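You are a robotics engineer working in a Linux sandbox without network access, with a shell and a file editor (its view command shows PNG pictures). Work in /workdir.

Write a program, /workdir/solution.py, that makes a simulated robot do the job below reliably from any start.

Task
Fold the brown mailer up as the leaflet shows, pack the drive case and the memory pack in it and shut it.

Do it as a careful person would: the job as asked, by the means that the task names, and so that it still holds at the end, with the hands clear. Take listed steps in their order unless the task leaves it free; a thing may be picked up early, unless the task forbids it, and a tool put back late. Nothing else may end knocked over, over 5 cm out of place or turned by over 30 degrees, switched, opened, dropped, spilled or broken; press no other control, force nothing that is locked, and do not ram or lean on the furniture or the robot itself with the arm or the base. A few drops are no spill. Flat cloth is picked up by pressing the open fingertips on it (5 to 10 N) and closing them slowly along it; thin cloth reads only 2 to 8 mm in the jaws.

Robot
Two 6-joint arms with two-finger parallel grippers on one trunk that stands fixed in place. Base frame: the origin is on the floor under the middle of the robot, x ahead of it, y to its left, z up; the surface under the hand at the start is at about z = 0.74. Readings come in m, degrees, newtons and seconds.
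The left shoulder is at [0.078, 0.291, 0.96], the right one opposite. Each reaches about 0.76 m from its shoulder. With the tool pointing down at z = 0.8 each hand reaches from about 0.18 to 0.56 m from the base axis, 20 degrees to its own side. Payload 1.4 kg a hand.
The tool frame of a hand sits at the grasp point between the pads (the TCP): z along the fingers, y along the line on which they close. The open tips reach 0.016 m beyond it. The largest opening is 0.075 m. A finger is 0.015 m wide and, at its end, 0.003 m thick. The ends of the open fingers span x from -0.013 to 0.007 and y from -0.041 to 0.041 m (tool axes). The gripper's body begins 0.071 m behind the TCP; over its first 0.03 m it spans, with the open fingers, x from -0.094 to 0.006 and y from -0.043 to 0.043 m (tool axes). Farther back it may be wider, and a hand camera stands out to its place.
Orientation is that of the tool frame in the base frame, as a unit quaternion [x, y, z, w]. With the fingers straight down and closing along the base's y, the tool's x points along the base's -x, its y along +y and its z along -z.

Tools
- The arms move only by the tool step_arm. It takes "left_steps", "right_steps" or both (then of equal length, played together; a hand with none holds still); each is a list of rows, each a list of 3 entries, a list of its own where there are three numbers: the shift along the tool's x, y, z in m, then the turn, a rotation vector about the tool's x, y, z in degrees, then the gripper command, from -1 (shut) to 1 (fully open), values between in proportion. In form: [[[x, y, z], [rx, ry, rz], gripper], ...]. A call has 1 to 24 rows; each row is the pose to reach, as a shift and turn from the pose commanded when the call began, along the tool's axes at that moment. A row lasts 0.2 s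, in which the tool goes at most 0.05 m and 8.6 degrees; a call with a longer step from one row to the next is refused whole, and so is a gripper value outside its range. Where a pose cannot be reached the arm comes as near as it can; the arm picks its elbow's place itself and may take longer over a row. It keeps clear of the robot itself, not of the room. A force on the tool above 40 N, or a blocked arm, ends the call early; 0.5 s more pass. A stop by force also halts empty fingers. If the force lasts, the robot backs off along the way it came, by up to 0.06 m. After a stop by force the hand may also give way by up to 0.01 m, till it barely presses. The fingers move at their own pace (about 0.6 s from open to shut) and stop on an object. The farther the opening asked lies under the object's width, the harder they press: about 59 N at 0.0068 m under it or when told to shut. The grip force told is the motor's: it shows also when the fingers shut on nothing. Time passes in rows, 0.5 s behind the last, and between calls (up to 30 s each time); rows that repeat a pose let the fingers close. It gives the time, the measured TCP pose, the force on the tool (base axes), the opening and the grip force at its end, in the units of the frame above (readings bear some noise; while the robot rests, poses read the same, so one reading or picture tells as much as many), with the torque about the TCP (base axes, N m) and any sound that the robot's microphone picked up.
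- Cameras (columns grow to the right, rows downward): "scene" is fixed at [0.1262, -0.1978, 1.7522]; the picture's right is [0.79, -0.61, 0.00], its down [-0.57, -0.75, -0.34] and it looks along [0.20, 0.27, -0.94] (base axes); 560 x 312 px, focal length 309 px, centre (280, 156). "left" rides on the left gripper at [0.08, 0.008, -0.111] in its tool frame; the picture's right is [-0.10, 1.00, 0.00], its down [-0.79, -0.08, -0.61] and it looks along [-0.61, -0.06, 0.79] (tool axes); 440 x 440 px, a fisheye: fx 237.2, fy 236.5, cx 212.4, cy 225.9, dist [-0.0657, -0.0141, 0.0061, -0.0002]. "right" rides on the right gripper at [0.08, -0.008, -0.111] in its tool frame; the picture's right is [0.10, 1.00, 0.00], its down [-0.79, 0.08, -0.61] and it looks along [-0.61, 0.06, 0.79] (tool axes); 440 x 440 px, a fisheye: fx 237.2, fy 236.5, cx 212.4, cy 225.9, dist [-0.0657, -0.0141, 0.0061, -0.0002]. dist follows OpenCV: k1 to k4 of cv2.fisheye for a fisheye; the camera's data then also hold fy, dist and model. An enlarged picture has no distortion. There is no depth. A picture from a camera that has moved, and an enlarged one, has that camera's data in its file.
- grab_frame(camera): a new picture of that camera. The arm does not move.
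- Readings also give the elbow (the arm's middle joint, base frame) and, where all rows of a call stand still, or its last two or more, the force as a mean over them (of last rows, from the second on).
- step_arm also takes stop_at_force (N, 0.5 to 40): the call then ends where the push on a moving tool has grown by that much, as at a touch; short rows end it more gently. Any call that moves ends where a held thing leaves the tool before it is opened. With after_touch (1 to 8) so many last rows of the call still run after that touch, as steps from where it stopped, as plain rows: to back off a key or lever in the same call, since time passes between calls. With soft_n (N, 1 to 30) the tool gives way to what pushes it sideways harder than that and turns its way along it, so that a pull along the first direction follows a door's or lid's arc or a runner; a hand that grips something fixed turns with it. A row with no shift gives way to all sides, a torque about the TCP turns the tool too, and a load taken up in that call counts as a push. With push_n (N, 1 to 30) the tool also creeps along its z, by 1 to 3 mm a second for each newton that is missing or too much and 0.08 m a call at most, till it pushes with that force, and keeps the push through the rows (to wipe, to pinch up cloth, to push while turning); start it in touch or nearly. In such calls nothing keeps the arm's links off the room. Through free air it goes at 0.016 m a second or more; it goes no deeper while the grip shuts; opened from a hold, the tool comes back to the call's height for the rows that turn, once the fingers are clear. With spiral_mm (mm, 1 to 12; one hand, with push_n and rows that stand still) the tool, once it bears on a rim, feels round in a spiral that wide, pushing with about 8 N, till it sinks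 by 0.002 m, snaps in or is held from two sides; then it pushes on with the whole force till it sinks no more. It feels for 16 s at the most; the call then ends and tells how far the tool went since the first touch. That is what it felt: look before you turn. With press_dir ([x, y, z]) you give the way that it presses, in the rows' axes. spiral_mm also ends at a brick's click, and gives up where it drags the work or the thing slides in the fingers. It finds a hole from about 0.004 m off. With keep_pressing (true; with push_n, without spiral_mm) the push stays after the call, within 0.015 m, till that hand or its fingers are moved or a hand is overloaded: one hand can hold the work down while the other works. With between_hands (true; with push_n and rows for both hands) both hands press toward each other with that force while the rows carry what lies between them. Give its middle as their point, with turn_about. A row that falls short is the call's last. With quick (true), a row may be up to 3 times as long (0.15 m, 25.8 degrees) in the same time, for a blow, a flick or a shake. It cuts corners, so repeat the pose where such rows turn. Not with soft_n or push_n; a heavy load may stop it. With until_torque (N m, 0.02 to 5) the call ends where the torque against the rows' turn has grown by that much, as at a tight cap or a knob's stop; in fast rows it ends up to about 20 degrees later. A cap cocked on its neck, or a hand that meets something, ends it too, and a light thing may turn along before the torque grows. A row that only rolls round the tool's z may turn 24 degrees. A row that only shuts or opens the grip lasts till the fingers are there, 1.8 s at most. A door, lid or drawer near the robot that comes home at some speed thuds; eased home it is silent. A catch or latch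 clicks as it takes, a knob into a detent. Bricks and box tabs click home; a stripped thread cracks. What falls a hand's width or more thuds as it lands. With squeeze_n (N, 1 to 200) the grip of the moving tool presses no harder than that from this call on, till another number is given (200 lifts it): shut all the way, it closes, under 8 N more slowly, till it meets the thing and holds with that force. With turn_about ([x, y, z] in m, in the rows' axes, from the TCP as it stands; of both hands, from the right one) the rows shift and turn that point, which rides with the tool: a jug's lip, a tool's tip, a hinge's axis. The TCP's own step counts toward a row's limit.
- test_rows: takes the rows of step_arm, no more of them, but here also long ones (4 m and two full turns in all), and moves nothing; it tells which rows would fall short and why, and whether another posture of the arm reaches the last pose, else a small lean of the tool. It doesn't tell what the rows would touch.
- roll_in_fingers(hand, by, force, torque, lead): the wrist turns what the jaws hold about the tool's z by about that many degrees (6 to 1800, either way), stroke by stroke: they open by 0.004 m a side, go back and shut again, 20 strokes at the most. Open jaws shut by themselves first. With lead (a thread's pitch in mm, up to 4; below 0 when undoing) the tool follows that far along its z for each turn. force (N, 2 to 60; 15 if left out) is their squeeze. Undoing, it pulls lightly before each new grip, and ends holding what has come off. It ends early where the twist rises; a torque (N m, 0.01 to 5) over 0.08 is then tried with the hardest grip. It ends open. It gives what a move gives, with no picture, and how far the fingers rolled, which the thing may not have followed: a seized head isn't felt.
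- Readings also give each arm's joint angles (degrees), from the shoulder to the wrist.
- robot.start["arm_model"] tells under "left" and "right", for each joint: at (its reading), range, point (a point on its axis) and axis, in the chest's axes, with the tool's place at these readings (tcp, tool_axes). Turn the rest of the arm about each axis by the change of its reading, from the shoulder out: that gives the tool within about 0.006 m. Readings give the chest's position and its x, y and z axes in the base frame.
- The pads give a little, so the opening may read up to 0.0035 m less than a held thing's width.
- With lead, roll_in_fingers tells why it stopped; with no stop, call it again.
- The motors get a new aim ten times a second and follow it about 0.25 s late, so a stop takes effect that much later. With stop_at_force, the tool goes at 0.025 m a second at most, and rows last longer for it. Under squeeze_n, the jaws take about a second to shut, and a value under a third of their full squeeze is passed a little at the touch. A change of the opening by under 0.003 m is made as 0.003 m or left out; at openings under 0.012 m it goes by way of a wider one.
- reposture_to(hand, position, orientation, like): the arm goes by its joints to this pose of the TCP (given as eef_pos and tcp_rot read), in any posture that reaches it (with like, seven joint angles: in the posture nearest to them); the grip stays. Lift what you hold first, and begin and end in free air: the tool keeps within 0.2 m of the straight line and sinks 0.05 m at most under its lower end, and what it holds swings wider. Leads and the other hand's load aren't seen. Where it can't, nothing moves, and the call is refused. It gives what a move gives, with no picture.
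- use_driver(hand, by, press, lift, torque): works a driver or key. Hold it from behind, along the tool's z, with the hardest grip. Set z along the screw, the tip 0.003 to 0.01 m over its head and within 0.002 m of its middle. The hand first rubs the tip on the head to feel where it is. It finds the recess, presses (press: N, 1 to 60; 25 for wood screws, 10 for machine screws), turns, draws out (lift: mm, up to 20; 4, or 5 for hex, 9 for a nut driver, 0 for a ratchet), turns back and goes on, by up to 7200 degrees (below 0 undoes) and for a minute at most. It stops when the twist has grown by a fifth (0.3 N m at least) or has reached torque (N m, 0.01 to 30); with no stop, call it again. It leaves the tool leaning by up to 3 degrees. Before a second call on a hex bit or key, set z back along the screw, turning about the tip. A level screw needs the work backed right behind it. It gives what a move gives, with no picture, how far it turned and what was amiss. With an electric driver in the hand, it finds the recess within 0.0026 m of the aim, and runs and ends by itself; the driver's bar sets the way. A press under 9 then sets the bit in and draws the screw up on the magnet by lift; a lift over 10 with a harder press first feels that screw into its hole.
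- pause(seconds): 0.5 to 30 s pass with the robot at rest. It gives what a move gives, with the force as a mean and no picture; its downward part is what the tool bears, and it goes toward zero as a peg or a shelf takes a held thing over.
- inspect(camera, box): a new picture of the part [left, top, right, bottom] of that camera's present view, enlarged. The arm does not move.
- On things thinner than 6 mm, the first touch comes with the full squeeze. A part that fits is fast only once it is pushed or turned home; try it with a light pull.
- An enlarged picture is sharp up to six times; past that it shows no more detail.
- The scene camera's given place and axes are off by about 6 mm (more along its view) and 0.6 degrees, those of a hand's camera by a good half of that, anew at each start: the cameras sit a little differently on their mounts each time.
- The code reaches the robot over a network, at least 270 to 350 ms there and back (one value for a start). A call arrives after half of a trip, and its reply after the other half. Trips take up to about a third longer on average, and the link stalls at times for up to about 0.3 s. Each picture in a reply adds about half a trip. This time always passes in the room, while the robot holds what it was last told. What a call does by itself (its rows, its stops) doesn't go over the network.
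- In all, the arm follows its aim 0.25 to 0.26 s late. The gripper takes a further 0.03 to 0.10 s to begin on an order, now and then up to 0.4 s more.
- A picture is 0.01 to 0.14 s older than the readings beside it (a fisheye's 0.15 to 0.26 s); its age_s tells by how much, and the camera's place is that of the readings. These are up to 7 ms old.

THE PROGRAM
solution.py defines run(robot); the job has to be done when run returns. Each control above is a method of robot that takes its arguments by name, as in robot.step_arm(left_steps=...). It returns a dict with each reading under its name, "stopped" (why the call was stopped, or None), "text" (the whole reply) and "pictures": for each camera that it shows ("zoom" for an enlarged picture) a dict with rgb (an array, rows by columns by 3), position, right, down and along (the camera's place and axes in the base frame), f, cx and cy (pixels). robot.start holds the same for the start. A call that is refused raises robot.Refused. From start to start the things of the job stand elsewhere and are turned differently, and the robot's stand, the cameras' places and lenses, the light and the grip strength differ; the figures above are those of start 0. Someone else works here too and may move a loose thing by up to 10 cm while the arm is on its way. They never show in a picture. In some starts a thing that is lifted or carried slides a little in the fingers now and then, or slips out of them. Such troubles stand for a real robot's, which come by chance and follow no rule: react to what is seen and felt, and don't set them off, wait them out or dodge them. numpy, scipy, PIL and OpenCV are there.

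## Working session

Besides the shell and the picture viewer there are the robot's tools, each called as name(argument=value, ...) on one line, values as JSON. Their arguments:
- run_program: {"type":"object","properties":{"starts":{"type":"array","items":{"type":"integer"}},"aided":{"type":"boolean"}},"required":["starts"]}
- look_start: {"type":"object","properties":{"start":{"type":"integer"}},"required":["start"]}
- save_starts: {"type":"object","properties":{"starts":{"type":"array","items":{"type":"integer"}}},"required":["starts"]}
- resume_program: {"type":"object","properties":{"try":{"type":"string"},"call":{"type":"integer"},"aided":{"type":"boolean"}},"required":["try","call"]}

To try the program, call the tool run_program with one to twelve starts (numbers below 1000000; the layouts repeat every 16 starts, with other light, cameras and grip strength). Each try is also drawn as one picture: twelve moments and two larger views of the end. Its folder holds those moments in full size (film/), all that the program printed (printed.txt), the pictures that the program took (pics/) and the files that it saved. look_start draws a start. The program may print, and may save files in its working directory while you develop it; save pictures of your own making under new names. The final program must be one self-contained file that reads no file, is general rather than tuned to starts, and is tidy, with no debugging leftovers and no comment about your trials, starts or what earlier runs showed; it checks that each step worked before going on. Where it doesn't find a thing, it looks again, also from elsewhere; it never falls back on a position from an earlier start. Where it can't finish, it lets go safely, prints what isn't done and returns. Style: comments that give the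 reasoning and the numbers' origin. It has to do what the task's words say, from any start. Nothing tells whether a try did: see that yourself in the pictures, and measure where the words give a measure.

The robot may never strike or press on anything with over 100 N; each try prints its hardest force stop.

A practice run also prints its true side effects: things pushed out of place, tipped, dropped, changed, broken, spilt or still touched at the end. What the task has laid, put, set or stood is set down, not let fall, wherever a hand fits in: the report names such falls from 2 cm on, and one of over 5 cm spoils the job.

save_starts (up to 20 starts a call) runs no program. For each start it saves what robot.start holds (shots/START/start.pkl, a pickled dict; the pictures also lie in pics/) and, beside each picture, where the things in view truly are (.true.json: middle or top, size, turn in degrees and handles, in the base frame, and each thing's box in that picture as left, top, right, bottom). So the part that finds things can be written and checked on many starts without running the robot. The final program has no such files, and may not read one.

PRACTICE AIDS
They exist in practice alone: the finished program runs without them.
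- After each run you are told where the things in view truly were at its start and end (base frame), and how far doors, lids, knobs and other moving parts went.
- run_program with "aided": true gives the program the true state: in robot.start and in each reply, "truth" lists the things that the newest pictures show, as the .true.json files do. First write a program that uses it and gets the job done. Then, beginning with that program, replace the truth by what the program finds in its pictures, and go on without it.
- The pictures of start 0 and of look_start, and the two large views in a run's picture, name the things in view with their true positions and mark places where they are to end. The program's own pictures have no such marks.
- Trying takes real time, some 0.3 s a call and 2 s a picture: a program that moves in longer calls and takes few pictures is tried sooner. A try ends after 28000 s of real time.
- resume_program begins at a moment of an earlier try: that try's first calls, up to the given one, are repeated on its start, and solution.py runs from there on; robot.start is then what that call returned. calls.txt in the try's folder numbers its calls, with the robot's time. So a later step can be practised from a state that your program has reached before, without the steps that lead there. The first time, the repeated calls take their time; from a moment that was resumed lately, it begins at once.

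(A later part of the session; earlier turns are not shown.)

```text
truly, at the start (base frame, m): brown mailer middle [0.499, -0.13, 0.741], turned 33.0 degrees; drive case middle [0.515, 0.312, 0.748], turned -113.0 degrees; brown mailer inside top [0.497, -0.127, 0.743], turned 33.0 degrees; memory pack middle [0.518, -0.355, 0.748], turned -94.0 degrees; brown mailer left inner wall middle [0.34, -0.235, 0.741], turned to 0.0 degrees (shut 90.0, open 0.0); brown mailer left wall top middle [0.367, -0.217, 0.741], turned to 0.0 degrees (shut 90.0, open 0.0); brown mailer left front ear middle [0.45, -0.262, 0.741], turned to -0.0 degrees (shut 90.0, open 0.0); brown mailer left outer wall middle [0.396, -0.198, 0.741], turned to -0.0 degrees (shut 90.0, open 0.0); brown mailer tuck flap middle [0.363, 0.076, 0.741], turned to -0.0 degrees (shut 90.0, open 0.0)
truly, at the end (base frame, m): brown mailer middle [0.435, 0.003, 0.741], turned -90.0 degrees; brown mailer right wall top middle [0.435, -0.088, 0.802], turned to 90.8 degrees (shut 90.0, open 0.0); brown mailer right outer wall middle [0.435, -0.091, 0.772], turned to 89.5 degrees (shut 90.0, open 0.0); brown mailer right lid wing middle [0.436, -0.08, 0.778], turned to 89.4 degrees (shut 90.0, open 0.0); brown mailer right inner wall middle [0.435, -0.084, 0.772], turned to 88.5 degrees (shut 90.0, open 0.0); brown mailer left wall top middle [0.434, 0.093, 0.802], turned to 93.7 degrees (shut 90.0, open 0.0); brown mailer left outer wall middle [0.434, 0.096, 0.772], turned to 89.6 degrees (shut 90.0, open 0.0); brown mailer left inner wall middle [0.434, 0.089, 0.772], turned to 85.7 degrees (shut 90.0, open 0.0); brown mailer left lid wing middle [0.435, 0.084, 0.778], turned to 91.2 degrees (shut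 90.0, open 0.0); brown mailer lid middle [0.435, 0.003, 0.8], turned to 91.3 degrees (shut 90.0, open 0.0); brown mailer back wall middle [0.488, 0.003, 0.772], turned to 91.2 degrees (shut 90.0, open 0.0); brown mailer tuck flap middle [0.383, 0.002, 0.771], turned to 88.3 degrees (shut 90.0, open 0.0); brown mailer front wall middle [0.38, 0.002, 0.772], turned to 89.2 degrees (shut 90.0, open 0.0); mailer leaflet middle [0.856, -0.046, 0.873], turned -90.0 degrees
truly, parts that move: brown mailer left inner wall turns from 90 (shut) to 0 (open) degrees: 0 at the start, 0 to 107.9 on the way, 85.7 at the end; brown mailer left wall top turns from 90 (shut) to 0 (open) degrees: 0 at the start, 0 to 99.1 on the way, 93.7 at the end; brown mailer left front ear turns from 90 (shut) to 0 (open) degrees: -0 at the start, -25.7 to 140.7 on the way, 89.5 at the end; brown mailer left outer wall turns from 90 (shut) to 0 (open) degrees: -0 at the start, -0.1 to 90.4 on the way, 89.6 at the end; brown mailer tuck flap turns from 90 (shut) to 0 (open) degrees: -0 at the start, -1.6 to 124.5 on the way, 88.3 at the end; brown mailer left back ear turns from 90 (shut) to 0 (open) degrees: 0 at the start, -24 to 142.3 on the way, 89.5 at the end; brown mailer front wall turns from 90 (shut) to 0 (open) degrees: 0 at the start, 0 to 145.6 on the way, 89.2 at the end; brown mailer lid turns from 90 (shut) to 0 (open) degrees: -0 at the start, -2.7 to 91.3 on the way, 91.3 at the end
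The mailer is folded, packed and shut.

start 307: the program ran to its end; ended at 956 s after 471 calls; force stops 0; side effects: none; picture: runs/105_start307/film.png
truly, at the start (base frame, m): brown mailer middle [0.383, -0.011, 0.741], turned -82.0 degrees; drive case middle [0.408, 0.301, 0.748], turned -161.0 degrees; brown mailer inside top [0.387, -0.01, 0.743], turned -82.0 degrees; memory pack middle [0.384, -0.375, 0.748], turned -52.0 degrees; brown mailer right front ear middle [0.316, -0.135, 0.741], turned to -0.0 degrees (shut 90.0, open 0.0); brown mailer left front ear middle [0.286, 0.091, 0.741], turned to -0.0 degrees (shut 90.0, open 0.0); brown mailer left outer wall middle [0.367, 0.112, 0.741], turned to -0.0 degrees (shut 90.0, open 0.0); brown mailer left wall top middle [0.363, 0.146, 0.741], turned to 0.0 degrees (shut 90.0, open 0.0); brown mailer left inner wall middle [0.358, 0.179, 0.741], turned to 0.0 degrees (shut 90.0, open 0.0); brown mailer right outer wall middle [0.4, -0.134, 0.741], turned to -0.0 degrees (shut 90.0, open 0.0); brown mailer right wall top middle [0.404, -0.167, 0.741], turned to 0.0 degrees (shut 90.0, open 0.0); brown mailer front wall middle [0.3, -0.022, 0.741], turned to 0.0 degrees (shut 90.0, open 0.0); brown mailer right inner wall middle [0.408, -0.2, 0.741], turned to 0.0 degrees (shut 90.0, open 0.0); brown mailer left back ear middle [0.451, 0.113, 0.741], turned to 0.0 degrees (shut 90.0, open 0.0); brown mailer right back ear middle [0.481, -0.113, 0.741], turned to 0.0 degrees (shut 90.0, open 0.0); brown mailer back wall middle [0.467, 0.0, 0.741], turned to -0.0 degrees (shut 90.0, open 0.0)
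truly, at the end (base frame, m): brown mailer right wall top middle [0.441, -0.095, 0.802], turned to 91.5 degrees (shut 90.0, open 0.0); brown mailer right outer wall middle [0.441, -0.098, 0.772], turned to 89.6 degrees (shut 90.0, open 0.0); brown mailer right lid wing middle [0.442, -0.087, 0.778], turned to 89.0 degrees (shut 90.0, open 0.0); brown mailer left wall top middle [0.44, 0.085, 0.802], turned to 91.2 degrees (shut 90.0, open 0.0); brown mailer left outer wall middle [0.44, 0.089, 0.772], turned to 89.5 degrees (shut 90.0, open 0.0); brown mailer left inner wall middle [0.44, 0.082, 0.772], turned to 88.1 degrees (shut 90.0, open 0.0); brown mailer left lid wing middle [0.441, 0.077, 0.778], turned to 89.8 degrees (shut 90.0, open 0.0); brown mailer lid middle [0.441, -0.005, 0.8], turned to 91.3 degrees (shut 90.0, open 0.0); brown mailer back wall middle [0.494, -0.004, 0.772], turned to 91.2 degrees (shut 90.0, open 0.0); brown mailer tuck flap middle [0.389, -0.005, 0.771], turned to 88.3 degrees (shut 90.0, open 0.0); brown mailer front wall middle [0.386, -0.005, 0.772], turned to 89.2 degrees (shut 90.0, open 0.0); mailer leaflet middle [0.761, -0.103, 0.873], turned -91.0 degrees
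truly, parts that move: brown mailer right front ear turns from 90 (shut) to 0 (open) degrees: -0 at the start, -26.3 to 140.9 on the way, 89.5 at the end; brown mailer left front ear turns from 90 (shut) to 0 (open) degrees: -0 at the start, -26.3 to 141.6 on the way, 89.5 at the end; brown mailer left outer wall turns from 90 (shut) to 0 (open) degrees: -0 at the start, -0.1 to 90.4 on the way, 89.5 at the end; brown mailer left wall top turns from 90 (shut) to 0 (open) degrees: 0 at the start, 0 to 98.8 on the way, 91.2 at the end; brown mailer left inner wall turns from 90 (shut) to 0 (open) degrees: 0 at the start, 0 to 109 on the way, 88.1 at the end; brown mailer right outer wall turns from 90 (shut) to 0 (open) degrees: -0 at the start, -0 to 90.4 on the way, 89.6 at the end; brown mailer right wall top turns from 90 (shut) to 0 (open) degrees: 0 at the start, 0 to 100 on the way, 91.5 at the end; brown mailer front wall turns from 90 (shut) to 0 (open) degrees: 0 at the start, 0 to 145.8 on the way, 89.2 at the end
The mailer is folded, packed and shut.

start 308: the program ran to its end; ended at 938 s after 464 calls; force stops 0; side effects: none; picture: runs/105_start308/film.png
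truly, at the start (base frame, m): brown mailer middle [0.452, -0.068, 0.741], turned -100.0 degrees; drive case middle [0.388, 0.338, 0.748], turned 136.0 degrees; brown mailer inside top [0.456, -0.069, 0.743], turned -100.0 degrees; memory pack middle [0.543, -0.32, 0.748], turned -102.0 degrees; brown mailer left front ear middle [0.39, 0.058, 0.741], turned to -0.0 degrees (shut 90.0, open 0.0); brown mailer left wall top middle [0.48, 0.087, 0.741], turned to 0.0 degrees (shut 90.0, open 0.0); brown mailer left outer wall middle [0.474, 0.054, 0.741], turned to -0.0 degrees (shut 90.0, open 0.0); brown mailer left inner wall middle [0.486, 0.12, 0.741], turned to 0.0 degrees (shut 90.0, open 0.0); brown mailer front wall middle [0.369, -0.053, 0.741], turned to 0.0 degrees (shut 90.0, open 0.0); brown mailer left back ear middle [0.554, 0.029, 0.741], turned to 0.0 degrees (shut 90.0, open 0.0); brown mailer right front ear middle [0.35, -0.166, 0.741], turned to -0.0 degrees (shut 90.0, open 0.0); brown mailer back wall middle [0.535, -0.083, 0.741], turned to -0.0 degrees (shut 90.0, open 0.0); brown mailer right inner wall middle [0.418, -0.256, 0.741], turned to 0.0 degrees (shut 90.0, open 0.0); brown mailer right outer wall middle [0.43, -0.19, 0.741], turned to -0.0 degrees (shut 90.0, open 0.0); brown mailer left lid wing middle [0.635, 0.005, 0.741], turned to 0.0 degrees (shut 90.0, open 0.0); brown mailer right wall top middle [0.424, -0.224, 0.741], turned to 0.0 degrees (shut 90.0, open 0.0)
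truly, at the end (base frame, m): brown mailer right wall top middle [0.428, -0.093, 0.802], turned to 91.9 degrees (shut 90.0, open 0.0); brown mailer right outer wall middle [0.428, -0.096, 0.772], turned to 89.6 degrees (shut 90.0, open 0.0); brown mailer right lid wing middle [0.429, -0.085, 0.778], turned to 89.6 degrees (shut 90.0, open 0.0); brown mailer left wall top middle [0.428, 0.087, 0.802], turned to 93.6 degrees (shut 90.0, open 0.0); brown mailer left outer wall middle [0.428, 0.091, 0.772], turned to 89.6 degrees (shut 90.0, open 0.0); brown mailer left inner wall middle [0.428, 0.084, 0.772], turned to 85.7 degrees (shut 90.0, open 0.0); brown mailer left lid wing middle [0.429, 0.08, 0.778], turned to 89.0 degrees (shut 90.0, open 0.0); brown mailer lid middle [0.428, -0.003, 0.8], turned to 91.3 degrees (shut 90.0, open 0.0); brown mailer back wall middle [0.481, -0.003, 0.772], turned to 91.2 degrees (shut 90.0, open 0.0); brown mailer tuck flap middle [0.376, -0.003, 0.771], turned to 88.3 degrees (shut 90.0, open 0.0); brown mailer front wall middle [0.373, -0.003, 0.772], turned to 89.2 degrees (shut 90.0, open 0.0); mailer leaflet middle [0.822, 0.072, 0.873], turned -82.0 degrees
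truly, parts that move: brown mailer left front ear turns from 90 (shut) to 0 (open) degrees: -0 at the start, -23.7 to 140.9 on the way, 89.5 at the end; brown mailer left wall top turns from 90 (shut) to 0 (open) degrees: 0 at the start, 0 to 95.2 on the way, 93.6 at the end; brown mailer left outer wall turns from 90 (shut) to 0 (open) degrees: -0 at the start, -0.1 to 90.4 on the way, 89.6 at the end; brown mailer left inner wall turns from 90 (shut) to 0 (open) degrees: 0 at the start, 0 to 106.8 on the way, 85.7 at the end; brown mailer front wall turns from 90 (shut) to 0 (open) degrees: 0 at the start, 0 to 144.9 on the way, 89.2 at the end; brown mailer left back ear turns from 90 (shut) to 0 (open) degrees: 0 at the start, -21.5 to 140.3 on the way, 89.5 at the end; brown mailer right front ear turns from 90 (shut) to 0 (open) degrees: -0 at the start, -23.7 to 142.2 on the way, 89.5 at the end; brown mailer back wall turns from 90 (shut) to 0 (open) degrees: -0 at the start, -0.1 to 145.5 on the way, 91.2 at the end
The mailer is folded, packed and shut.

start 309: the program ran to its end; ended at 943 s after 463 calls; force stops 0; side effects: none; picture: runs/105_start309/film.png
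truly, at the start (base frame, m): brown mailer middle [0.444, -0.136, 0.741], turned -117.0 degrees; drive case middle [0.498, 0.332, 0.748], turned -114.0 degrees; brown mailer inside top [0.448, -0.137, 0.743], turned -117.0 degrees; memory pack middle [0.502, -0.405, 0.748], turned 39.0 degrees; brown mailer right inner wall middle [0.356, -0.305, 0.741], turned to 0.0 degrees (shut 90.0, open 0.0); brown mailer right wall top middle [0.371, -0.276, 0.741], turned to 0.0 degrees (shut 90.0, open 0.0); brown mailer right outer wall middle [0.387, -0.246, 0.741], turned to -0.0 degrees (shut 90.0, open 0.0); brown mailer right front ear middle [0.318, -0.198, 0.741], turned to -0.0 degrees (shut 90.0, open 0.0); brown mailer right back ear middle [0.465, -0.275, 0.741], turned to 0.0 degrees (shut 90.0, open 0.0)
truly, at the end (base frame, m): brown mailer right wall top middle [0.442, -0.091, 0.802], turned to 93.7 degrees (shut 90.0, open 0.0); brown mailer right outer wall middle [0.442, -0.095, 0.772], turned to 89.6 degrees (shut 90.0, open 0.0); brown mailer right lid wing middle [0.442, -0.084, 0.778], turned to 88.0 degrees (shut 90.0, open 0.0); brown mailer right inner wall middle [0.441, -0.088, 0.772], turned to 86.5 degrees (shut 90.0, open 0.0); brown mailer left wall top middle [0.436, 0.089, 0.803], turned to 90.2 degrees (shut 90.0, open 0.0); brown mailer left outer wall middle [0.436, 0.092, 0.772], turned to 89.5 degrees (shut 90.0, open 0.0); brown mailer left inner wall middle [0.436, 0.085, 0.773], turned to 89.1 degrees (shut 90.0, open 0.0); brown mailer left lid wing middle [0.437, 0.081, 0.778], turned to 89.2 degrees (shut 90.0, open 0.0); brown mailer lid middle [0.439, -0.001, 0.8], turned to 91.2 degrees (shut 90.0, open 0.0); brown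 mailer back wall middle [0.492, 0.0, 0.772], turned to 91.2 degrees (shut 90.0, open 0.0); brown mailer tuck flap middle [0.387, -0.003, 0.771], turned to 88.4 degrees (shut 90.0, open 0.0); brown mailer front wall middle [0.384, -0.003, 0.772], turned to 89.2 degrees (shut 90.0, open 0.0); mailer leaflet middle [0.874, -0.073, 0.873], turned -87.0 degrees
truly, parts that move: brown mailer right inner wall turns from 90 (shut) to 0 (open) degrees: 0 at the start, 0 to 106.2 on the way, 86.5 at the end; brown mailer right wall top turns from 90 (shut) to 0 (open) degrees: 0 at the start, 0 to 99.9 on the way, 93.7 at the end; brown mailer right outer wall turns from 90 (shut) to 0 (open) degrees: -0 at the start, -0 to 90.5 on the way, 89.6 at the end; brown mailer right front ear turns from 90 (shut) to 0 (open) degrees: -0 at the start, -26.6 to 140.1 on the way, 89.5 at the end; brown mailer right back ear turns from 90 (shut) to 0 (open) degrees: 0 at the start, -22.8 to 141.6 on the way, 89.5 at the end; brown mailer right lid wing turns from 90 (shut) to 0 (open) degrees: 0 at the start, 0 to 149.6 on the way, 88 at the end; brown mailer front wall turns from 90 (shut) to 0 (open) degrees: 0 at the start, 0 to 145.9 on the way, 89.2 at the end; brown mailer back wall turns from 90 (shut) to 0 (open) degrees: -0 at the start, -0.1 to 146 on the way, 91.2 at the end
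The mailer is folded, packed and shut.

start 310: the program ran to its end; ended at 906 s after 449 calls; force stops 0; side effects: none; picture: runs/105_start310/film.png
truly, at the start (base frame, m): brown mailer middle [0.401, -0.096, 0.741], turned -101.0 degrees; drive case middle [0.413, 0.238, 0.748], turned 92.0 degrees; brown mailer inside top [0.405, -0.097, 0.743], turned -101.0 degrees; memory pack middle [0.429, -0.375, 0.748], turned -172.0 degrees; brown mailer left front ear middle [0.34, 0.031, 0.741], turned to -0.0 degrees (shut 90.0, open 0.0); brown mailer front wall middle [0.318, -0.081, 0.741], turned to 0.0 degrees (shut 90.0, open 0.0); brown mailer left outer wall middle [0.424, 0.026, 0.741], turned to -0.0 degrees (shut 90.0, open 0.0); brown mailer left wall top middle [0.43, 0.059, 0.741], turned to 0.0 degrees (shut 90.0, open 0.0); brown mailer left inner wall middle [0.436, 0.092, 0.741], turned to 0.0 degrees (shut 90.0, open 0.0); brown mailer right front ear middle [0.298, -0.193, 0.741], turned to -0.0 degrees (shut 90.0, open 0.0); brown mailer right wall top middle [0.372, -0.251, 0.741], turned to 0.0 degrees (shut 90.0, open 0.0); brown mailer right inner wall middle [0.366, -0.284, 0.741], turned to 0.0 degrees (shut 90.0, open 0.0); brown mailer right outer wall middle [0.378, -0.218, 0.741], turned to -0.0 degrees (shut 90.0, open 0.0); brown mailer right back ear middle [0.462, -0.223, 0.741], turned to 0.0 degrees (shut 90.0, open 0.0); brown mailer left back ear middle [0.504, 0.0, 0.741], turned to 0.0 degrees (shut 90.0, open 0.0); brown mailer back wall middle [0.484, -0.112, 0.741], turned to -0.0 degrees (shut 90.0, open 0.0)
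truly, at the end (base frame, m): brown mailer right wall top middle [0.429, -0.09, 0.802], turned to 91.5 degrees (shut 90.0, open 0.0); brown mailer right outer wall middle [0.429, -0.093, 0.772], turned to 89.6 degrees (shut 90.0, open 0.0); brown mailer right lid wing middle [0.429, -0.082, 0.778], turned to 89.4 degrees (shut 90.0, open 0.0); brown mailer left wall top middle [0.426, 0.09, 0.802], turned to 93.6 degrees (shut 90.0, open 0.0); brown mailer left outer wall middle [0.425, 0.094, 0.772], turned to 89.6 degrees (shut 90.0, open 0.0); brown mailer left inner wall middle [0.426, 0.087, 0.772], turned to 85.7 degrees (shut 90.0, open 0.0); brown mailer left lid wing middle [0.427, 0.083, 0.778], turned to 89.0 degrees (shut 90.0, open 0.0); brown mailer lid middle [0.427, 0.0, 0.8], turned to 91.3 degrees (shut 90.0, open 0.0); brown mailer back wall middle [0.48, 0.001, 0.772], turned to 91.2 degrees (shut 90.0, open 0.0); brown mailer tuck flap middle [0.376, -0.001, 0.771], turned to 88.3 degrees (shut 90.0, open 0.0); brown mailer front wall middle [0.373, -0.001, 0.772], turned to 89.2 degrees (shut 90.0, open 0.0); mailer leaflet middle [0.797, -0.062, 0.873], turned -91.0 degrees
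truly, parts that move: brown mailer left front ear turns from 90 (shut) to 0 (open) degrees: -0 at the start, -23.7 to 140.5 on the way, 89.5 at the end; brown mailer front wall turns from 90 (shut) to 0 (open) degrees: 0 at the start, 0 to 144.9 on the way, 89.2 at the end; brown mailer left outer wall turns from 90 (shut) to 0 (open) degrees: -0 at the start, -0.1 to 90.5 on the way, 89.6 at the end; brown mailer left wall top turns from 90 (shut) to 0 (open) degrees: 0 at the start, 0 to 97.2 on the way, 93.6 at the end; brown mailer left inner wall turns from 90 (shut) to 0 (open) degrees: 0 at the start, 0 to 107.5 on the way, 85.7 at the end; brown mailer right front ear turns from 90 (shut) to 0 (open) degrees: -0 at the start, -23.7 to 140.4 on the way, 89.5 at the end; brown mailer right wall top turns from 90 (shut) to 0 (open) degrees: 0 at the start, 0 to 98.3 on the way, 91.5 at the end; brown mailer right inner wall turns from 90 (shut) to 0 (open) degrees: 0 at the start, -0.1 to 111.4 on the way, 87.9 at the end
The mailer is folded, packed and shut.

start 311: the program ran to its end; ended at 925 s after 463 calls; force stops 0; side effects: none; picture: runs/105_start311/film.png
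truly, at the start (base frame, m): brown mailer middle [0.348, -0.015, 0.741], turned -97.0 degrees; drive case middle [0.354, 0.273, 0.748], turned 0.0 degrees; brown mailer inside top [0.352, -0.016, 0.743], turned -97.0 degrees; memory pack middle [0.382, -0.293, 0.748], turned -162.0 degrees; brown mailer left front ear middle [0.28, 0.109, 0.741], turned to -0.0 degrees (shut 90.0, open 0.0); brown mailer right wall top middle [0.328, -0.172, 0.741], turned to 0.0 degrees (shut 90.0, open 0.0); brown mailer right outer wall middle [0.332, -0.138, 0.741], turned to -0.0 degrees (shut 90.0, open 0.0); brown mailer left outer wall middle [0.364, 0.108, 0.741], turned to -0.0 degrees (shut 90.0, open 0.0); brown mailer right inner wall middle [0.323, -0.205, 0.741], turned to 0.0 degrees (shut 90.0, open 0.0); brown mailer left wall top middle [0.369, 0.142, 0.741], turned to 0.0 degrees (shut 90.0, open 0.0); brown mailer right front ear middle [0.251, -0.117, 0.741], turned to -0.0 degrees (shut 90.0, open 0.0); brown mailer left inner wall middle [0.373, 0.174, 0.741], turned to 0.0 degrees (shut 90.0, open 0.0); brown mailer right back ear middle [0.416, -0.139, 0.741], turned to 0.0 degrees (shut 90.0, open 0.0); brown mailer front wall middle [0.265, -0.004, 0.741], turned to 0.0 degrees (shut 90.0, open 0.0); brown mailer left back ear middle [0.445, 0.087, 0.741], turned to 0.0 degrees (shut 90.0, open 0.0); brown mailer back wall middle [0.432, -0.026, 0.741], turned to -0.0 degrees (shut 90.0, open 0.0)
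truly, at the end (base frame, m): brown mailer middle [0.428, 0.004, 0.741], turned -89.0 degrees; brown mailer right wall top middle [0.43, -0.086, 0.802], turned to 91.8 degrees (shut 90.0, open 0.0); brown mailer right outer wall middle [0.43, -0.089, 0.772], turned to 89.5 degrees (shut 90.0, open 0.0); brown mailer right lid wing middle [0.43, -0.078, 0.778], turned to 89.3 degrees (shut 90.0, open 0.0); brown mailer right inner wall middle [0.429, -0.082, 0.772], turned to 87.5 degrees (shut 90.0, open 0.0); brown mailer left wall top middle [0.427, 0.095, 0.802], turned to 93.6 degrees (shut 90.0, open 0.0); brown mailer left outer wall middle [0.427, 0.098, 0.772], turned to 89.6 degrees (shut 90.0, open 0.0); brown mailer left inner wall middle [0.427, 0.091, 0.772], turned to 85.7 degrees (shut 90.0, open 0.0); brown mailer left lid wing middle [0.428, 0.087, 0.778], turned to 89.1 degrees (shut 90.0, open 0.0); brown mailer lid middle [0.429, 0.004, 0.8], turned to 91.3 degrees (shut 90.0, open 0.0); brown mailer back wall middle [0.482, 0.005, 0.772], turned to 91.2 degrees (shut 90.0, open 0.0); brown mailer tuck flap middle [0.377, 0.004, 0.771], turned to 88.3 degrees (shut 90.0, open 0.0); brown mailer front wall middle [0.374, 0.004, 0.772], turned to 89.2 degrees (shut 90.0, open 0.0); mailer leaflet middle [0.733, 0.055, 0.873], turned -85.0 degrees
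truly, parts that move: brown mailer left front ear turns from 90 (shut) to 0 (open) degrees: -0 at the start, -26.8 to 142.9 on the way, 89.5 at the end; brown mailer right wall top turns from 90 (shut) to 0 (open) degrees: 0 at the start, 0 to 100 on the way, 91.8 at the end; brown mailer right outer wall turns from 90 (shut) to 0 (open) degrees: -0 at the start, -0 to 90.5 on the way, 89.5 at the end; brown mailer left outer wall turns from 90 (shut) to 0 (open) degrees: -0 at the start, -0.1 to 90.5 on the way, 89.6 at the end; brown mailer right inner wall turns from 90 (shut) to 0 (open) degrees: 0 at the start, -0.1 to 104.8 on the way, 87.5 at the end; brown mailer left wall top turns from 90 (shut) to 0 (open) degrees: 0 at the start, 0 to 98.3 on the way, 93.6 at the end; brown mailer right front ear turns from 90 (shut) to 0 (open) degrees: -0 at the start, -26.8 to 142.5 on the way, 89.5 at the end; brown mailer left inner wall turns from 90 (shut) to 0 (open) degrees: 0 at the start, 0 to 108.3 on the way, 85.7 at the end
The mailer is folded, packed and shut.
```

```bash
cd /workdir; sed -n '/--- fold_flap/,$p' runs/105_start304/out.txt | cut -c1-170; cat dev/src/78_lid.py
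```

```text
--- fold_flap t=717 call 364
L29 Job.fold_flap+11 [418.7  -3.7   1.5] err [-0.8 -0.4 -0.4] lid:2(+1) q 0.85 | back=90
   dwelt [114.7 -23.2 152.6] [-2. -0.  1.] flap=107
   26 [104.1  67.1  94.9] [-1. -1.  2.] 
L30 Job.hand_over+4 [423.6  -0.9   1.9] err [0.3 0.7 0.3] lid:3(+2) flap:31(-13) q 0.81 | flap=44
--- fold_wingL t=753 call 378
   bent 150 153 F1.8 [ 40.7  32.  104.4] [-1.  1.  0.] wingL=154
   dwelt 29.3 [ 39.8  33.3 103.7] [-1.  0.  1.] wingL=150
L31 Job.fold_wing+6 [423.2  -1.2   2.4] err [0.7 0.6 0.2] lid:3(+3) flap:44(-2) wingL:83(-4) q 0.82 | wingL=88
   bent 150 150 F1.0 [ 42.3  35.  104.1] [-1.  2.  1.] flap=46 wingL=155
   dwelt 27.400000000000002 [ 40.4  33.2 103.4] [-1.  0.  0.] 
L32 Job.fold_wing+6 [423.2  -1.5   1.9] err [0.9 0.1 0.2] lid:2(+3) flap:44(-2) wingL:96(+5) q 0.83 | wingL=92
--- fold_wingR t=806 call 406
L33 Job.hand_over+4 [421.5  -3.8   1.5] err [-0.9 -1.9  0.2] lid:2(+3) flap:40(-4) q 0.84 | flap=44
   bent 150 150 F2.1 [ 45.1 -34.9 104.5] [ 1. -1. -0.] lid=-1 wingR=155
   dwelt 28.9 [ 40.7 -32.9 103.4] [-1.  0.  2.] wingR=150
L34 Job.fold_wing+6 [421.6  -3.5   1.1] err [ 1.  -0.   0.2] lid:2(+3) flap:43(-2) wingR:87(+1) q 0.85 | wingR=86
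--- shut t=852 call 428
   [-0.4  1.4 -0.6] [ 22.8  23.6 173.8] [ 1. -1.  7.] lid=10 flap=46
   [-0.3  0.8 -0.7] [  4.1  24.2 166.9] [ 0. -2.  7.] lid=20
   [-1.2  0.  -0.7] [ -8.4  25.  159.9] [ 1. -2.  5.] lid=27 flap=40
   [-6.7  0.  -6.1] [-15.4  24.9 156.6] [ 4. -2.  4.] lid=30 flap=43
   [ 1.4 -0.7 -0.7] [-23.5  25.7 151.2] [-1.  1.  6.] lid=36 flap=36 wingR=88
L35 Job.review+2 [419.1  -1.8   1.5] err [-0.3  0.1  0.2] lid:22(+3) q 0.83 | lid=19 flap=49 wingR=86
   [ 7.  -2.4  5.9] [  6.   17.6 157.9] [-3.  1.  1.] lid=24 flap=66
   [-2.1 -1.  -1. ] [  9.4  15.9 141.6] [-4.  2.  2.] flap=92
   [ 2.8 -0.4 -1.4] [  6.2  15.5 127.2] [-5.  2.  2.] lid=28 flap=106
   [-0.2  1.1  0.2] [  8.2  13.9 119. ] [-3.  1.  4.] flap=121
   [-6.7  1.5  1.4] [  6.9  13.3 113. ] [ 1. -1.  2.] flap=126
   [-13.4   1.4  -5.1] [  3.8  13.2 108.8] [3. 0. 2.] flap=129
   [-20.6   3.8 -18.1] [  4.9  10.7 107.1] [4. 0. 7.] 
   [-19.8   4.3 -22.6] [ 0.3 10.2 97.8] [ 2.  1. 10.] lid=35 flap=125 wingR=88
   on [-0.8 10.7 95.8] [-0.  2. 10.] 
   on [-0.4 10.5 96.3] [ 2.  1. 10.] 
   on [-0.5 10.  96.2] [ 1.  1. 12.] 
   on [-1.2  9.9 95.2] [-0.  1. 12.] 
   on [-1.1 10.4 94.9] [ 0.  3. 13.] 
stopped: stopped in row 1 (left hand): the held thing left the tool; the commanded pose is now the measured one
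   on [ 0.5 11.7 91.2] [ 6. -2.  9.] lid=32 flap=118
   on [-0.8 12.9 89.6] [ 6. -1.  9.] 
L36 Job.shut+16 [411.8  -0.4   4.2] err [-2.3 -0.7  0.5] lid:36(+4) flap:119(+1) q 0.78 | 
Trouble in shutting the lid: the flap did not go in.
  TROUBLE at ['shut'] call 463
L37 Job.shut+3 [399.9   7.5   9.8] err [-0.9 -0.1  0.2] lid:23 flap:70 q 0.79 | wingR=86
L38 Job.review+2 [400.5   8.9   9.9] err [-0.4  1.2  0.3] lid:23(+3) q 0.81 | lid=20 flap=75
   [ 9.8 -2.  11.8] [  3.6  18.7 152.1] [-0.  0.  1.] 
   [-5.5  3.1  0.4] [ 12.1  11.  140.1] [-2.  1.  2.] flap=98
   [1.  4.3 2.1] [  7.3  11.  123.7] [-2. -1.  3.] lid=28 flap=112
   [3.  1.1 4. ] [  4.9  14.4 115.2] [-3.  0.  3.] flap=120
   [-5.5 -1.   0.7] [  5.8  15.  113.7] [ 2. -2.  2.] flap=126
   [-13.9  -2.3  -6.4] [  4.5  14.8 110. ] [ 4. -1.  2.] flap=131
   [-19.   -1.4 -18. ] [  3.4  13.1 107. ] [4. 2. 6.] 
   [-17.5  -0.6 -20.1] [-1.9 12.6 95.3] [4. 2. 9.] lid=35 flap=124 wingR=88
   on [-2.2 12.3 95.4] [ 3.  1. 10.] 
   on [-2.1 12.2 95.6] [ 3.  2. 11.] 
   on [-2.5 12.1 95.3] [ 2.  2. 11.] 
   on [-2.  12.1 95.5] [ 5.  2. 11.] 
   on [-2.8 12.  94.9] [ 2.  1. 11.] 
   on [-3.2 12.  94.8] [ 4.  1. 12.] 
   on [-2.9 11.4 95.6] [ 2.  1. 14.] 
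   on [-2.6 11.4 95.4] [ 3.  1. 14.] 
   on [-4.2 12.7 93.7] [ 2.  2. 16.] 
L39 Job.shut+16 [397.6   6.5  11.4] err [-0.6 -0.7  0.3] lid:41(+5) flap:120(-4) q 0.79 | 
Trouble in shutting the lid: the flap did not go in.
  TROUBLE at ['shut'] call 501
L40 Job.shut+3 [390.3  11.9  14.7] err [-0.2 -0.1  0.3] lid:23 flap:70 q 0.78 | wingR=86
L41 Job.review+2 [390.2  13.6  14.7] err [-0.8  1.5  0.3] lid:23(+3) q 0.84 | lid=20 flap=76
   [ 9.6 -1.7 12.3] [  4.1  19.  151.5] [-0. -1.  2.] 
   [-4.5  0.4  2.1] [ 11.4  13.5 138.4] [-1.  0.  1.] lid=23 flap=98
   [0.7 2.7 0.8] [  7.6  12.6 125. ] [-2.  0.  2.] lid=28 flap=109
   [-0.   2.8 -1.4] [  7.4  12.3 120.6] [-1. -0.  2.] flap=118
   [-6.6  0.8 -1.1] [  6.5  12.5 115.5] [ 3. -2.  1.] flap=125
   [-11.3  -1.6  -6.3] [  1.9  13.7 109.9] [ 3. -1.  1.] flap=128
   [-18.1   0.3 -16.7] [  1.9  10.1 105.7] [ 4. -0.  7.] lid=30
stopped: stopped in row 1 (left hand): the held thing left the tool; the commanded pose is now the measured one
   [-18.6   1.6 -25.5] [ -1.7   8.7 100.7] [ 3.  3. 12.] lid=34 flap=126
   on [ -1.8   8.6 100.6] [ 3.  2. 12.] 
   on [ -2.    8.5 100.4] [ 3.  1. 12.] 
   on [ -2.4   8.4 100. ] [ 3.  1. 13.] 
   on [ -2.6   7.8 100.1] [ 4.  1. 14.] 
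   on [-3.   8.4 99.4] [ 2.  2. 14.] 
   on [-3.   7.9 99.4] [ 1.  1. 16.] 
   on [-3.2  7.6 96.9] [ 2.  0. 14.] lid=38
   on [-4.4  9.5 94.7] [ 3.  2. 14.] 
   on [-4.5  9.6 94.5] [ 2.  0. 15.] 
L42 Job.shut+16 [389.3  10.8  15.2] err [-1.5 -0.8  0.6] lid:43(+5) flap:122(-5) q 0.79 | 
Trouble in shutting the lid: the flap did not go in.
  TROUBLE at ['shut'] call 540
L43 Job.shut+3 [384.2  13.5  17.7] err [-0.3 -0.1  0.2] lid:24 flap:68 q 0.78 | 
L44 Job.review+2 [384.6  15.4  17.8] err [-0.3  1.3  0.4] lid:24(+3) q 0.82 | lid=20 flap=76
   [ 9.5 -1.   9.7] [  4.1  18.9 154.2] [ 1. -2.  1.] 
   [-5.6  3.3 -0.7] [ 11.5  10.1 141.2] [-1. -0.  2.] lid=23 flap=97
   [0.4 2.2 2.7] [  8.  13. 123.] [-4.  2.  2.] lid=29 flap=113
   [1.7 0.3 2. ] [  6.3  15.2 117.2] [-3.  1.  2.] flap=118
   [-4.2 -0.4 -1.5] [  4.4  14.1 115.9] [ 2. -0.  2.] flap=124
   [-12.   -1.7  -7.9] [  2.4  13.  111.6] [ 3. -1.  3.] flap=128
   [-18.   -0.4 -18.3] [  1.8   9.9 107.3] [2. 1. 9.] 
   [11.2  0.8  2. ] [-30.2  17.6  73.2] [ 1.  1. 10.] lid=75 flap=106 wingR=88
L45 Job.shut+16 [385.1  13.8  17.7] err [ 0.4 -0.3  0.2] lid:77(+2) flap:99(-7) q 0.85 | 
   roll -5.2 [-34.2  24.3  72.1] [ 1. -1.  1.] lid=78 flap=99
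   roll -5.2 [-37.1  25.4  75.1] [ 0. -0.  2.] 
   roll -5.2 [-38.6  26.6  76.3] [-1. -0.  2.] lid=81
   roll -5.2 [-41.6  27.   77. ] [-1. -1.  2.] flap=97
   roll -5.2 [-44.7  28.8  77.9] [-0. -0.  2.] 
   bent 92 91 F2.6 [-47.3  28.4  68.6] [-0.  5. 12.] lid=91 flap=88
   dwelt [-47.2  27.5  69. ] [-0.  4. 16.] 
L46 Job.review+2 [383.9  14.8  17.8] err [-0.6 -0.2  0.2] lid:92 flap:90 q 0.87 | 
The mailer is folded, packed and shut.
# ------------------------------------------------------------------ the lid

class Lid(Sides):
    """Leaflet, steps 6 and 7.

    The lid has no catch: it stays shut because the flap springs against the front wall. So the
    flap is never folded by more than it takes to get it in, and the wings just to a right angle.
    """
    UPRIGHT = Mailer((0, 0, 0)).panel_poses({"back": 90}, np.eye(4))["lid"]
    HELD = 45       # the folded flap's angle while a hand holds the mailer by it: clear of the wings
    # The way in, with the fingertips astride lid and flap: their angles, the opening, the hand's
    # roll, and the force downward and toward the lid that the two creases then take.
    ROOF = np.array([(16, 52, 64, 0, 0, 0), (19, 68, 64, -4, 1.4, 0), (23, 90, 62, -8, 2.5, 0.8),
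                     (25, 108, 58, -10, 3.2, 1.5), (27, 117, 51, -10, 3.5, 1.3), (34, 117, 48.5, 0, 3.2, 0),
                     (45, 117, 47, 13, 3, 0), (56, 117, 47, 20, 3, 0), (66, 115, 48, 26, 2.5, 0)])

    def on_lid(self, T):
        """Carry a pose given for the upright lid along to where the lid leans."""
        return self.box.panel_poses()["lid"] @ inv(self.box.frame @ self.UPRIGHT) @ T

    def pinch_lid(self, side):
        """Take the upright lid by one wing, with the fingertips reaching past the wing's crease."""
        T = self.on_lid(self.box.hand(side, (54, 66, 108), -90, 77, -90))
        before = shifted(T, self.way(side, (0, 85, 20)))
        self.rig.move({self.arm[side]: self.reach(side, before, grip_for(44)) + stroke(before, T, 15)
                       + [(T, NO_LOAD, SHUT)] * 6})
        self.pinched(side, "the lid")

    def bend(self, arm, at, first, last, force, most, lead=20):
        """Push a panel round its crease; at(angle) gives the pose, the way to push and the grip.

        The arm is as soft as the card, so the command stays just ahead of the angle that the
        hand has truly reached, and the force grows as long as the hand trails.
        """
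        reached = aim = first
        for _ in range(int(abs(last - first) / lead) + 12):
            goal = min(last, max(aim, reached + lead))
            self.push(arm, [(T, force * way, grip) for T, way, grip in map(at, steps(aim, goal, 8))])
            aim = goal
            tips, way = [apply(at(a)[0], TIP * Z) for a in (aim, aim - 10)], at(aim - 5)[1]
            lag = (tips[0] - apply(arm.loaded_pose(), TIP * Z)) @ way
            reached = aim - 10 * lag / ((tips[0] - tips[1]) @ way)
            if (aim == last and reached > last - 4) or (force >= most and (aim == last or aim - reached > lead)):
                break
            force = np.clip(force + min(0.25 * lag, 1.2), 1, most)
        note(self, arm, f'bent {aim:.0f} {reached:.0f} F{force:.1f}')  # dbg

    def steer(self, arm, legs, most=3):
        """Go through lists of (pose, force, grip); between them, add the force that was missing."""
        extra = np.zeros(3)
        for leg in legs:
            self.rig.move({arm: [(T, force + extra, grip) for T, force, grip in leg]})
            lag = apply(arm.goal, TIP * Z) - apply(arm.loaded_pose(), TIP * Z)
            extra = np.clip(extra + 0.2 * lag, -most, most)
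            note(self, arm, f'{lag}')  # dbg

    def flap_hand(self, side, lid, flap):
        """A hand on the faces of the flap; the right one leans more, so that both fit there."""
        upright = Mailer(self.box.place).panel_poses({"back": 90})["flap"]
        T = self.box.hand(side, (54, 25, 182), -90, 50 - 5 * side, -90)
        return self.box.panel_poses({"lid": lid, "flap": flap})["flap"] @ inv(upright) @ T

    def pinch_flap(self, side, flap, lid=0, opening=50):
        T = self.flap_hand(side, lid, flap)
        before = T @ pose(-70 * Z)
        self.rig.move({self.arm[side]: self.reach(side, before, grip_for(opening)) + [before] + stroke(before, T, 15)
                       + [(T, NO_LOAD, SHUT)] * 6})
        self.pinched(side, "the flap")

    def square_up(self):
        """The lid takes all the reach that the arms have, so the mailer must stand right on the bench."""
        mm, deg = apart(self.box.frame, on_table(*BENCH))
        if mm > 12 or deg > 3:
            over, T = (self.side_hand(1, 106, z, 32, 0) for z in (88, 34))      # stays above the items
            self.rig.move({self.rig.left: self.reach(1, over, grip_for(32)) + [over] + stroke(over, T, 10)
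                           + [(T, NO_LOAD, SHUT)] * 5})
            self.hold(1)
            self.carry(BENCH)
            self.let_go(1, 60)
            self.stand_by(1)
            self.look()

    def fold_flap(self, top=110):
        """One hand holds the lid and the other rolls the flap over.

        The wrist rolls by about 85 degrees at most, so for the rest both hands tip the lid back.
        """
        rig, left, right = self.rig, self.rig.left, self.rig.right
        if self.again:
            self.review("lid", "flap")
        self.square_up()
        self.go(-1, self.box.hand(-1, (0, 200, 150), -60, 40, -90))
        self.pinch_lid(1)
        self.look({"lid": 0})
        self.hold(1)
        now, upright = min(self.box.fold["flap"], self.HELD), left.goal
        self.pinch_flap(-1, now)

        def roll(angles):
            tips = [self.tipped(55 * X, 0, -np.interp(a, (60, top), (0, 27))) for a in angles]
            rig.move({left: [(T @ upright, -2 * Z) for T in tips],
                      right: [T @ self.flap_hand(-1, 0, a) for T, a in zip(tips, angles)]})

        roll([*steps(now, 60, 7), *steps(60, top, 4)])
        self.dwell(4)
        note(self, right, 'dwelt'); note(self, left, truth_of(rig.reply).get('brown mailer', {}).get('tilt'))  # dbg
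        roll(steps(top, self.HELD, 4))
        self.box.fold["flap"] = self.HELD
        self.pinched(-1, "the flap")
        self.hand_over(-1)

    def hand_over(self, side):
        """This hand, which has the flap, holds the mailer from now on."""
        if self.holder:
            self.let_go(-side, 90)
        self.look({"lid": 0, "flap": self.HELD})
        self.hold(side)
        self.press(side, 7)

    def take_flap(self, side):
        arm = self.arm[side]
        if self.holder is arm:
            return
        if self.holder:
            self.pinch_flap(side, self.HELD)
        else:       # left to itself, the folded flap rests at 50 to 70 degrees
            self.box.fold["flap"] = 60
            self.review("lid")
            self.pinch_flap(side, 55, self.box.fold["lid"], 72)
            self.rig.move({arm: stroke(arm.goal, self.flap_hand(side, 0, self.HELD), 4, 3)})
        self.hand_over(side)

    def straddle(self, side, ahead, past, opening):
        """An open hand astride a wing; its near pad ends `ahead` of the lid, `past` the wing's crease."""
        return self.on_lid(self.box.hand(side, (54 - ahead, 82 - past, 106), -90, np.interp(past, (-20, 35), (62, 80)),
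                                         -90, (0, -opening / 2, TIP)))

    def wing_hand(self, side, deg, final, clear=0.0):
        """Pose, way to push and grip; from 125 degrees on, the hand goes straight in, 1 mm a degree."""
        arc = min(deg, 125)
        (out, ahead), (back, behind) = polar(41, arc), polar(1, arc - 90)
        off = clear + np.interp(deg, (0, 90, 125), (6, 3, 1.4))
        past, ahead = deg - arc - out - off * back, ahead + off * behind
        ahead = np.interp(deg, (125, 150), (ahead, final - 1.4))
        opening = np.interp(deg, (100, 125, 150), (56, 42, final))
        T = self.straddle(side, ahead, past, opening)
        way = self.straddle(side, ahead - behind * (deg < 125), past + back, opening) - T
        return T, unit(way[:3, 3]), grip_for(opening)

    def squeeze_wing(self, side, final):
        """Fold a wing till it and the lid fit between jaws `final` mm apart, and let it spring back."""
        arm = self.arm[side]
        first, _, grip = self.wing_hand(side, 0, final, 16)
        before = first @ pose(-25 * Z)
        self.rig.move({arm: self.reach(side, before, grip) + stroke(before, first, 15)
                       + [first, self.wing_hand(side, 0, final, 6)[0]]})
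        self.bend(arm, lambda a: self.wing_hand(side, a, final), 0, 150, 3, 8)
        self.push(arm, [(arm.goal, NO_LOAD, arm.grip)] * 2)
        self.dwell(6)
        note(self, arm, f'dwelt {arm.opening}')  # dbg
        self.push(arm, [(self.straddle(side, *row), NO_LOAD, grip_for(row[2])) for row in (
            (final, 48, final + 2), (40, 48, 46), (52, 48, 60), *((63, past, 75) for past in steps(56, -50, 10)))])

    def fold_wing(self, side):
        """A wing has to rest near 90 degrees: at 85 it catches on the side's ridge, at 94 on the flap."""
        wing = "wing", side
        self.take_flap(-side)
        for final in (29, 27.5):
            self.squeeze_wing(side, final)
            self.look({"lid": 0, "flap": self.HELD, wing: 90})
            if self.box.fold[wing] > 85.5:
                break
        require(self.box.fold[wing] > 70, "a wing did not stay folded")

    def hold_ridge(self, side, force):
        """Press on a side wall's outer edge, which finds its way between the slightly open tips."""
        rig, arm = self.rig, self.arm[side]
        T = self.box.hand(side, (20, 95, 58.5), 0, 45, -90, (0, 4, TIP))
        before = T @ pose(-30 * Z)
        rig.move({arm: self.reach(side, before, grip_for(8)) + stroke(before, T @ pose(-10 * Z), 7)})
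        rig.settle(arm)
        rig.move({arm: stroke(arm.goal, T, 4) + [(T, self.way(side, (0, -1.5, -f))) for f in steps(0, force, 3)]})

    def lean_lid(self):
        """Draw the lid forward by the flap, so that it stays leaning, and let go."""
        left = self.rig.left

        def lean(a, force):
            P = self.box.panel_poses({"lid": a})["lid"]
            along = min(7, force / np.tan(max(a, 1) * DEG))     # with this the load is downward only
            return self.flap_hand(1, a, np.interp(a, (20, 38), (46, 35))), force * P[:3, 2] - along * P[:3, 0], SHUT

        stops = (0, 12, 22, 30, 38, 38)
        self.steer(left, [[lean(a, min(2.4, 0.5 + a / 6)) for a in steps(p, q, 3)] for p, q in zip(stops, stops[1:])])
        self.dwell(6)
        T = lean(22, 0)[0]
        self.rig.move({left: [lean(a, (a - 22) / 8) for a in steps(38, 22, 3)]
                       + [(T, NO_LOAD, grip_for(g)) for g in (12, 24, 36, 36)] + stroke(T, T @ pose(-55 * Z), 15)})

    def raise_lid(self):
        """After a miss the lid rests too low for the flap to swing in: the lower pad lifts it by the flap."""
        rig, left = self.rig, self.rig.left

        def under(lid, force=0.0):
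            end = apply(self.box.panel_poses({"lid": lid, "flap": self.HELD}, np.eye(4))["flap"], (274, 30, 0))
            roll = min(lid + self.HELD, 55)     # the wrist goes no farther
            R = rot(-Y, roll)
            return self.box.hand(1, end - 36 * R[:, 2], -90, 45, -90, (0, -25, TIP), roll), self.way(1, force * R[:, 0])

        first, last = under(66)[0], under(34)[0]
        before = shifted(first, self.way(1, (-25, 70, 20)))
        rig.move({left: self.reach(1, before, grip_for(50)) + stroke(before, first, 10)
                  + [under(a, 0.8 * (a < 50)) for a in steps(66, 4, 3)]})
        self.dwell(5)
        note(self, left, 'raised')  # dbg
        rig.move({left: [under(a) for a in steps(4, 34, 4)] + stroke(last, last @ pose(-55 * Z), 15)})

    def roof_row(self, k, above=0.0):
        """The waypoint at row k of ROOF; the near fingertip is 42 mm down the flap."""
        lid, flap, opening, roll, down, back = (np.interp(k, range(len(self.ROOF)), c) for c in self.ROOF.T)
        at = apply(self.box.panel_poses({"lid": lid, "flap": flap})["flap"], (219.5 + 42, 15, 0))
        R = self.box.hand(1, 0 * Z, -90, 36, -90, roll=roll)[:3, :3]
        return pose(at + above * Z - R @ (0, -opening / 2, TIP), R), self.way(1, (back, 0, -down)), grip_for(opening)

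    def tuck_flap(self):
        """Bring the lid down with the flap bent under it, till the flap is well inside the front wall."""
        rig, left = self.rig, self.rig.left
        first = self.roof_row(0, 30)
        rig.move({left: self.reach(1, first[0], first[2]) + [first] + [self.roof_row(0, h) for h in steps(30, 0, 7)]})
        self.steer(left, [[self.roof_row(k) for k in steps(row, row + 1, 0.25)] for row in range(len(self.ROOF) - 1)])
        while left.loaded_pose()[2, 3] > left.goal[2, 3] + 0.5 and left.load[2] > -11:
            rig.move({left: [(left.goal, left.load - 0.8 * Z)]})
            note(self, left, 'on')  # dbg

    def lid_hand(self, deg, opening=68, roll=-7):
        """The left hand's far pad on the lid: its pose, the way to push and the grip."""
        lid = self.box.panel_poses({"lid": deg})["lid"]
        R = self.box.hand(1, 0 * Z, -90, 36, -90, roll=roll)[:3, :3]
        return pose(apply(lid, (181.5, 18, 0)) - R @ (0, opening / 2, TIP), R), lid[:3, 2], grip_for(opening)

    def release_flap(self):
        """Take the near finger off the flap while the far one keeps the lid down."""
        rig, left = self.rig, self.rig.left
        rows = [self.lid_hand(70 - roll / 10, 48, roll) for roll in steps(26, 0, 6)]
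        rows += [self.lid_hand(71, g, (48 - g) / 3) for g in steps(48, 68, 4)]
        force = -5.2 * Z        # under 4 N the lid rises so far that the flap may come out again
        for i in range(0, len(rows), 2):        # short calls let the soft arm keep up
            rig.move({left: [(T, force, grip) for T, _, grip in rows[i:i + 2]]})
            note(self, left, f'roll {force[2]:.1f}')  # dbg
        self.box.fold["lid"] = 71

    def press_lid(self):
        rig, left = self.rig, self.rig.left
        self.bend(left, self.lid_hand, self.box.fold["lid"], 92, -left.load[2], 10, 10)
        rig.move({left: [(left.goal, -8 * Z)]})
        self.dwell(8)
        note(self, left, 'dwelt')  # dbg
        rig.move({left: [(left.goal, -3 * Z), left.goal] + stroke(left.goal, shifted(left.goal, 70 * Z), 8)})
        self.box.fold.update(lid=90, flap=90)

    def shut(self):
        box = self.box
        if self.again:
            self.look({"lid": 0.7 * box.fold["lid"], "flap": 70})
            box.fold["flap"] = max(box.fold["flap"], 55)
        if box.fold["lid"] < 14:
            self.take_flap(1)
            self.holder = None
        self.hold_ridge(-1, 18)
        if box.fold["lid"] < 14 or 32 < box.fold["lid"] < 63:
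            (self.lean_lid if box.fold["lid"] < 14 else self.raise_lid)()
            box.fold.update(lid=20, flap=54)
        self.review("lid")
        require(box.fold["lid"] > 14, "the lid did not stay leaning")
        if box.fold["lid"] < 63:
            self.tuck_flap()
            self.look({"lid": 69, "flap": 115})
            require(box.fold["lid"] > 62 and box.fold["lid"] + box.fold["flap"] > 167, "the flap did not go in")
            self.release_flap()
        else:       # a free lid springs back to 55 degrees or less, so the flap is in already
            T, _, grip = self.lid_hand(box.fold["lid"])
            self.come_down(1, T, 3, grip)
        self.press_lid()
        self.rise(-1, 40)
        self.stand_by(1)
        self.go(-1, box.hand(-1, (50, 190, 110), -110, 25, -110), OPEN)     # from here the lid's edge shows
        self.dwell(5)
        self.review("lid", "flap")
        require(box.fold["lid"] > 84, "the lid does not stay shut")
```

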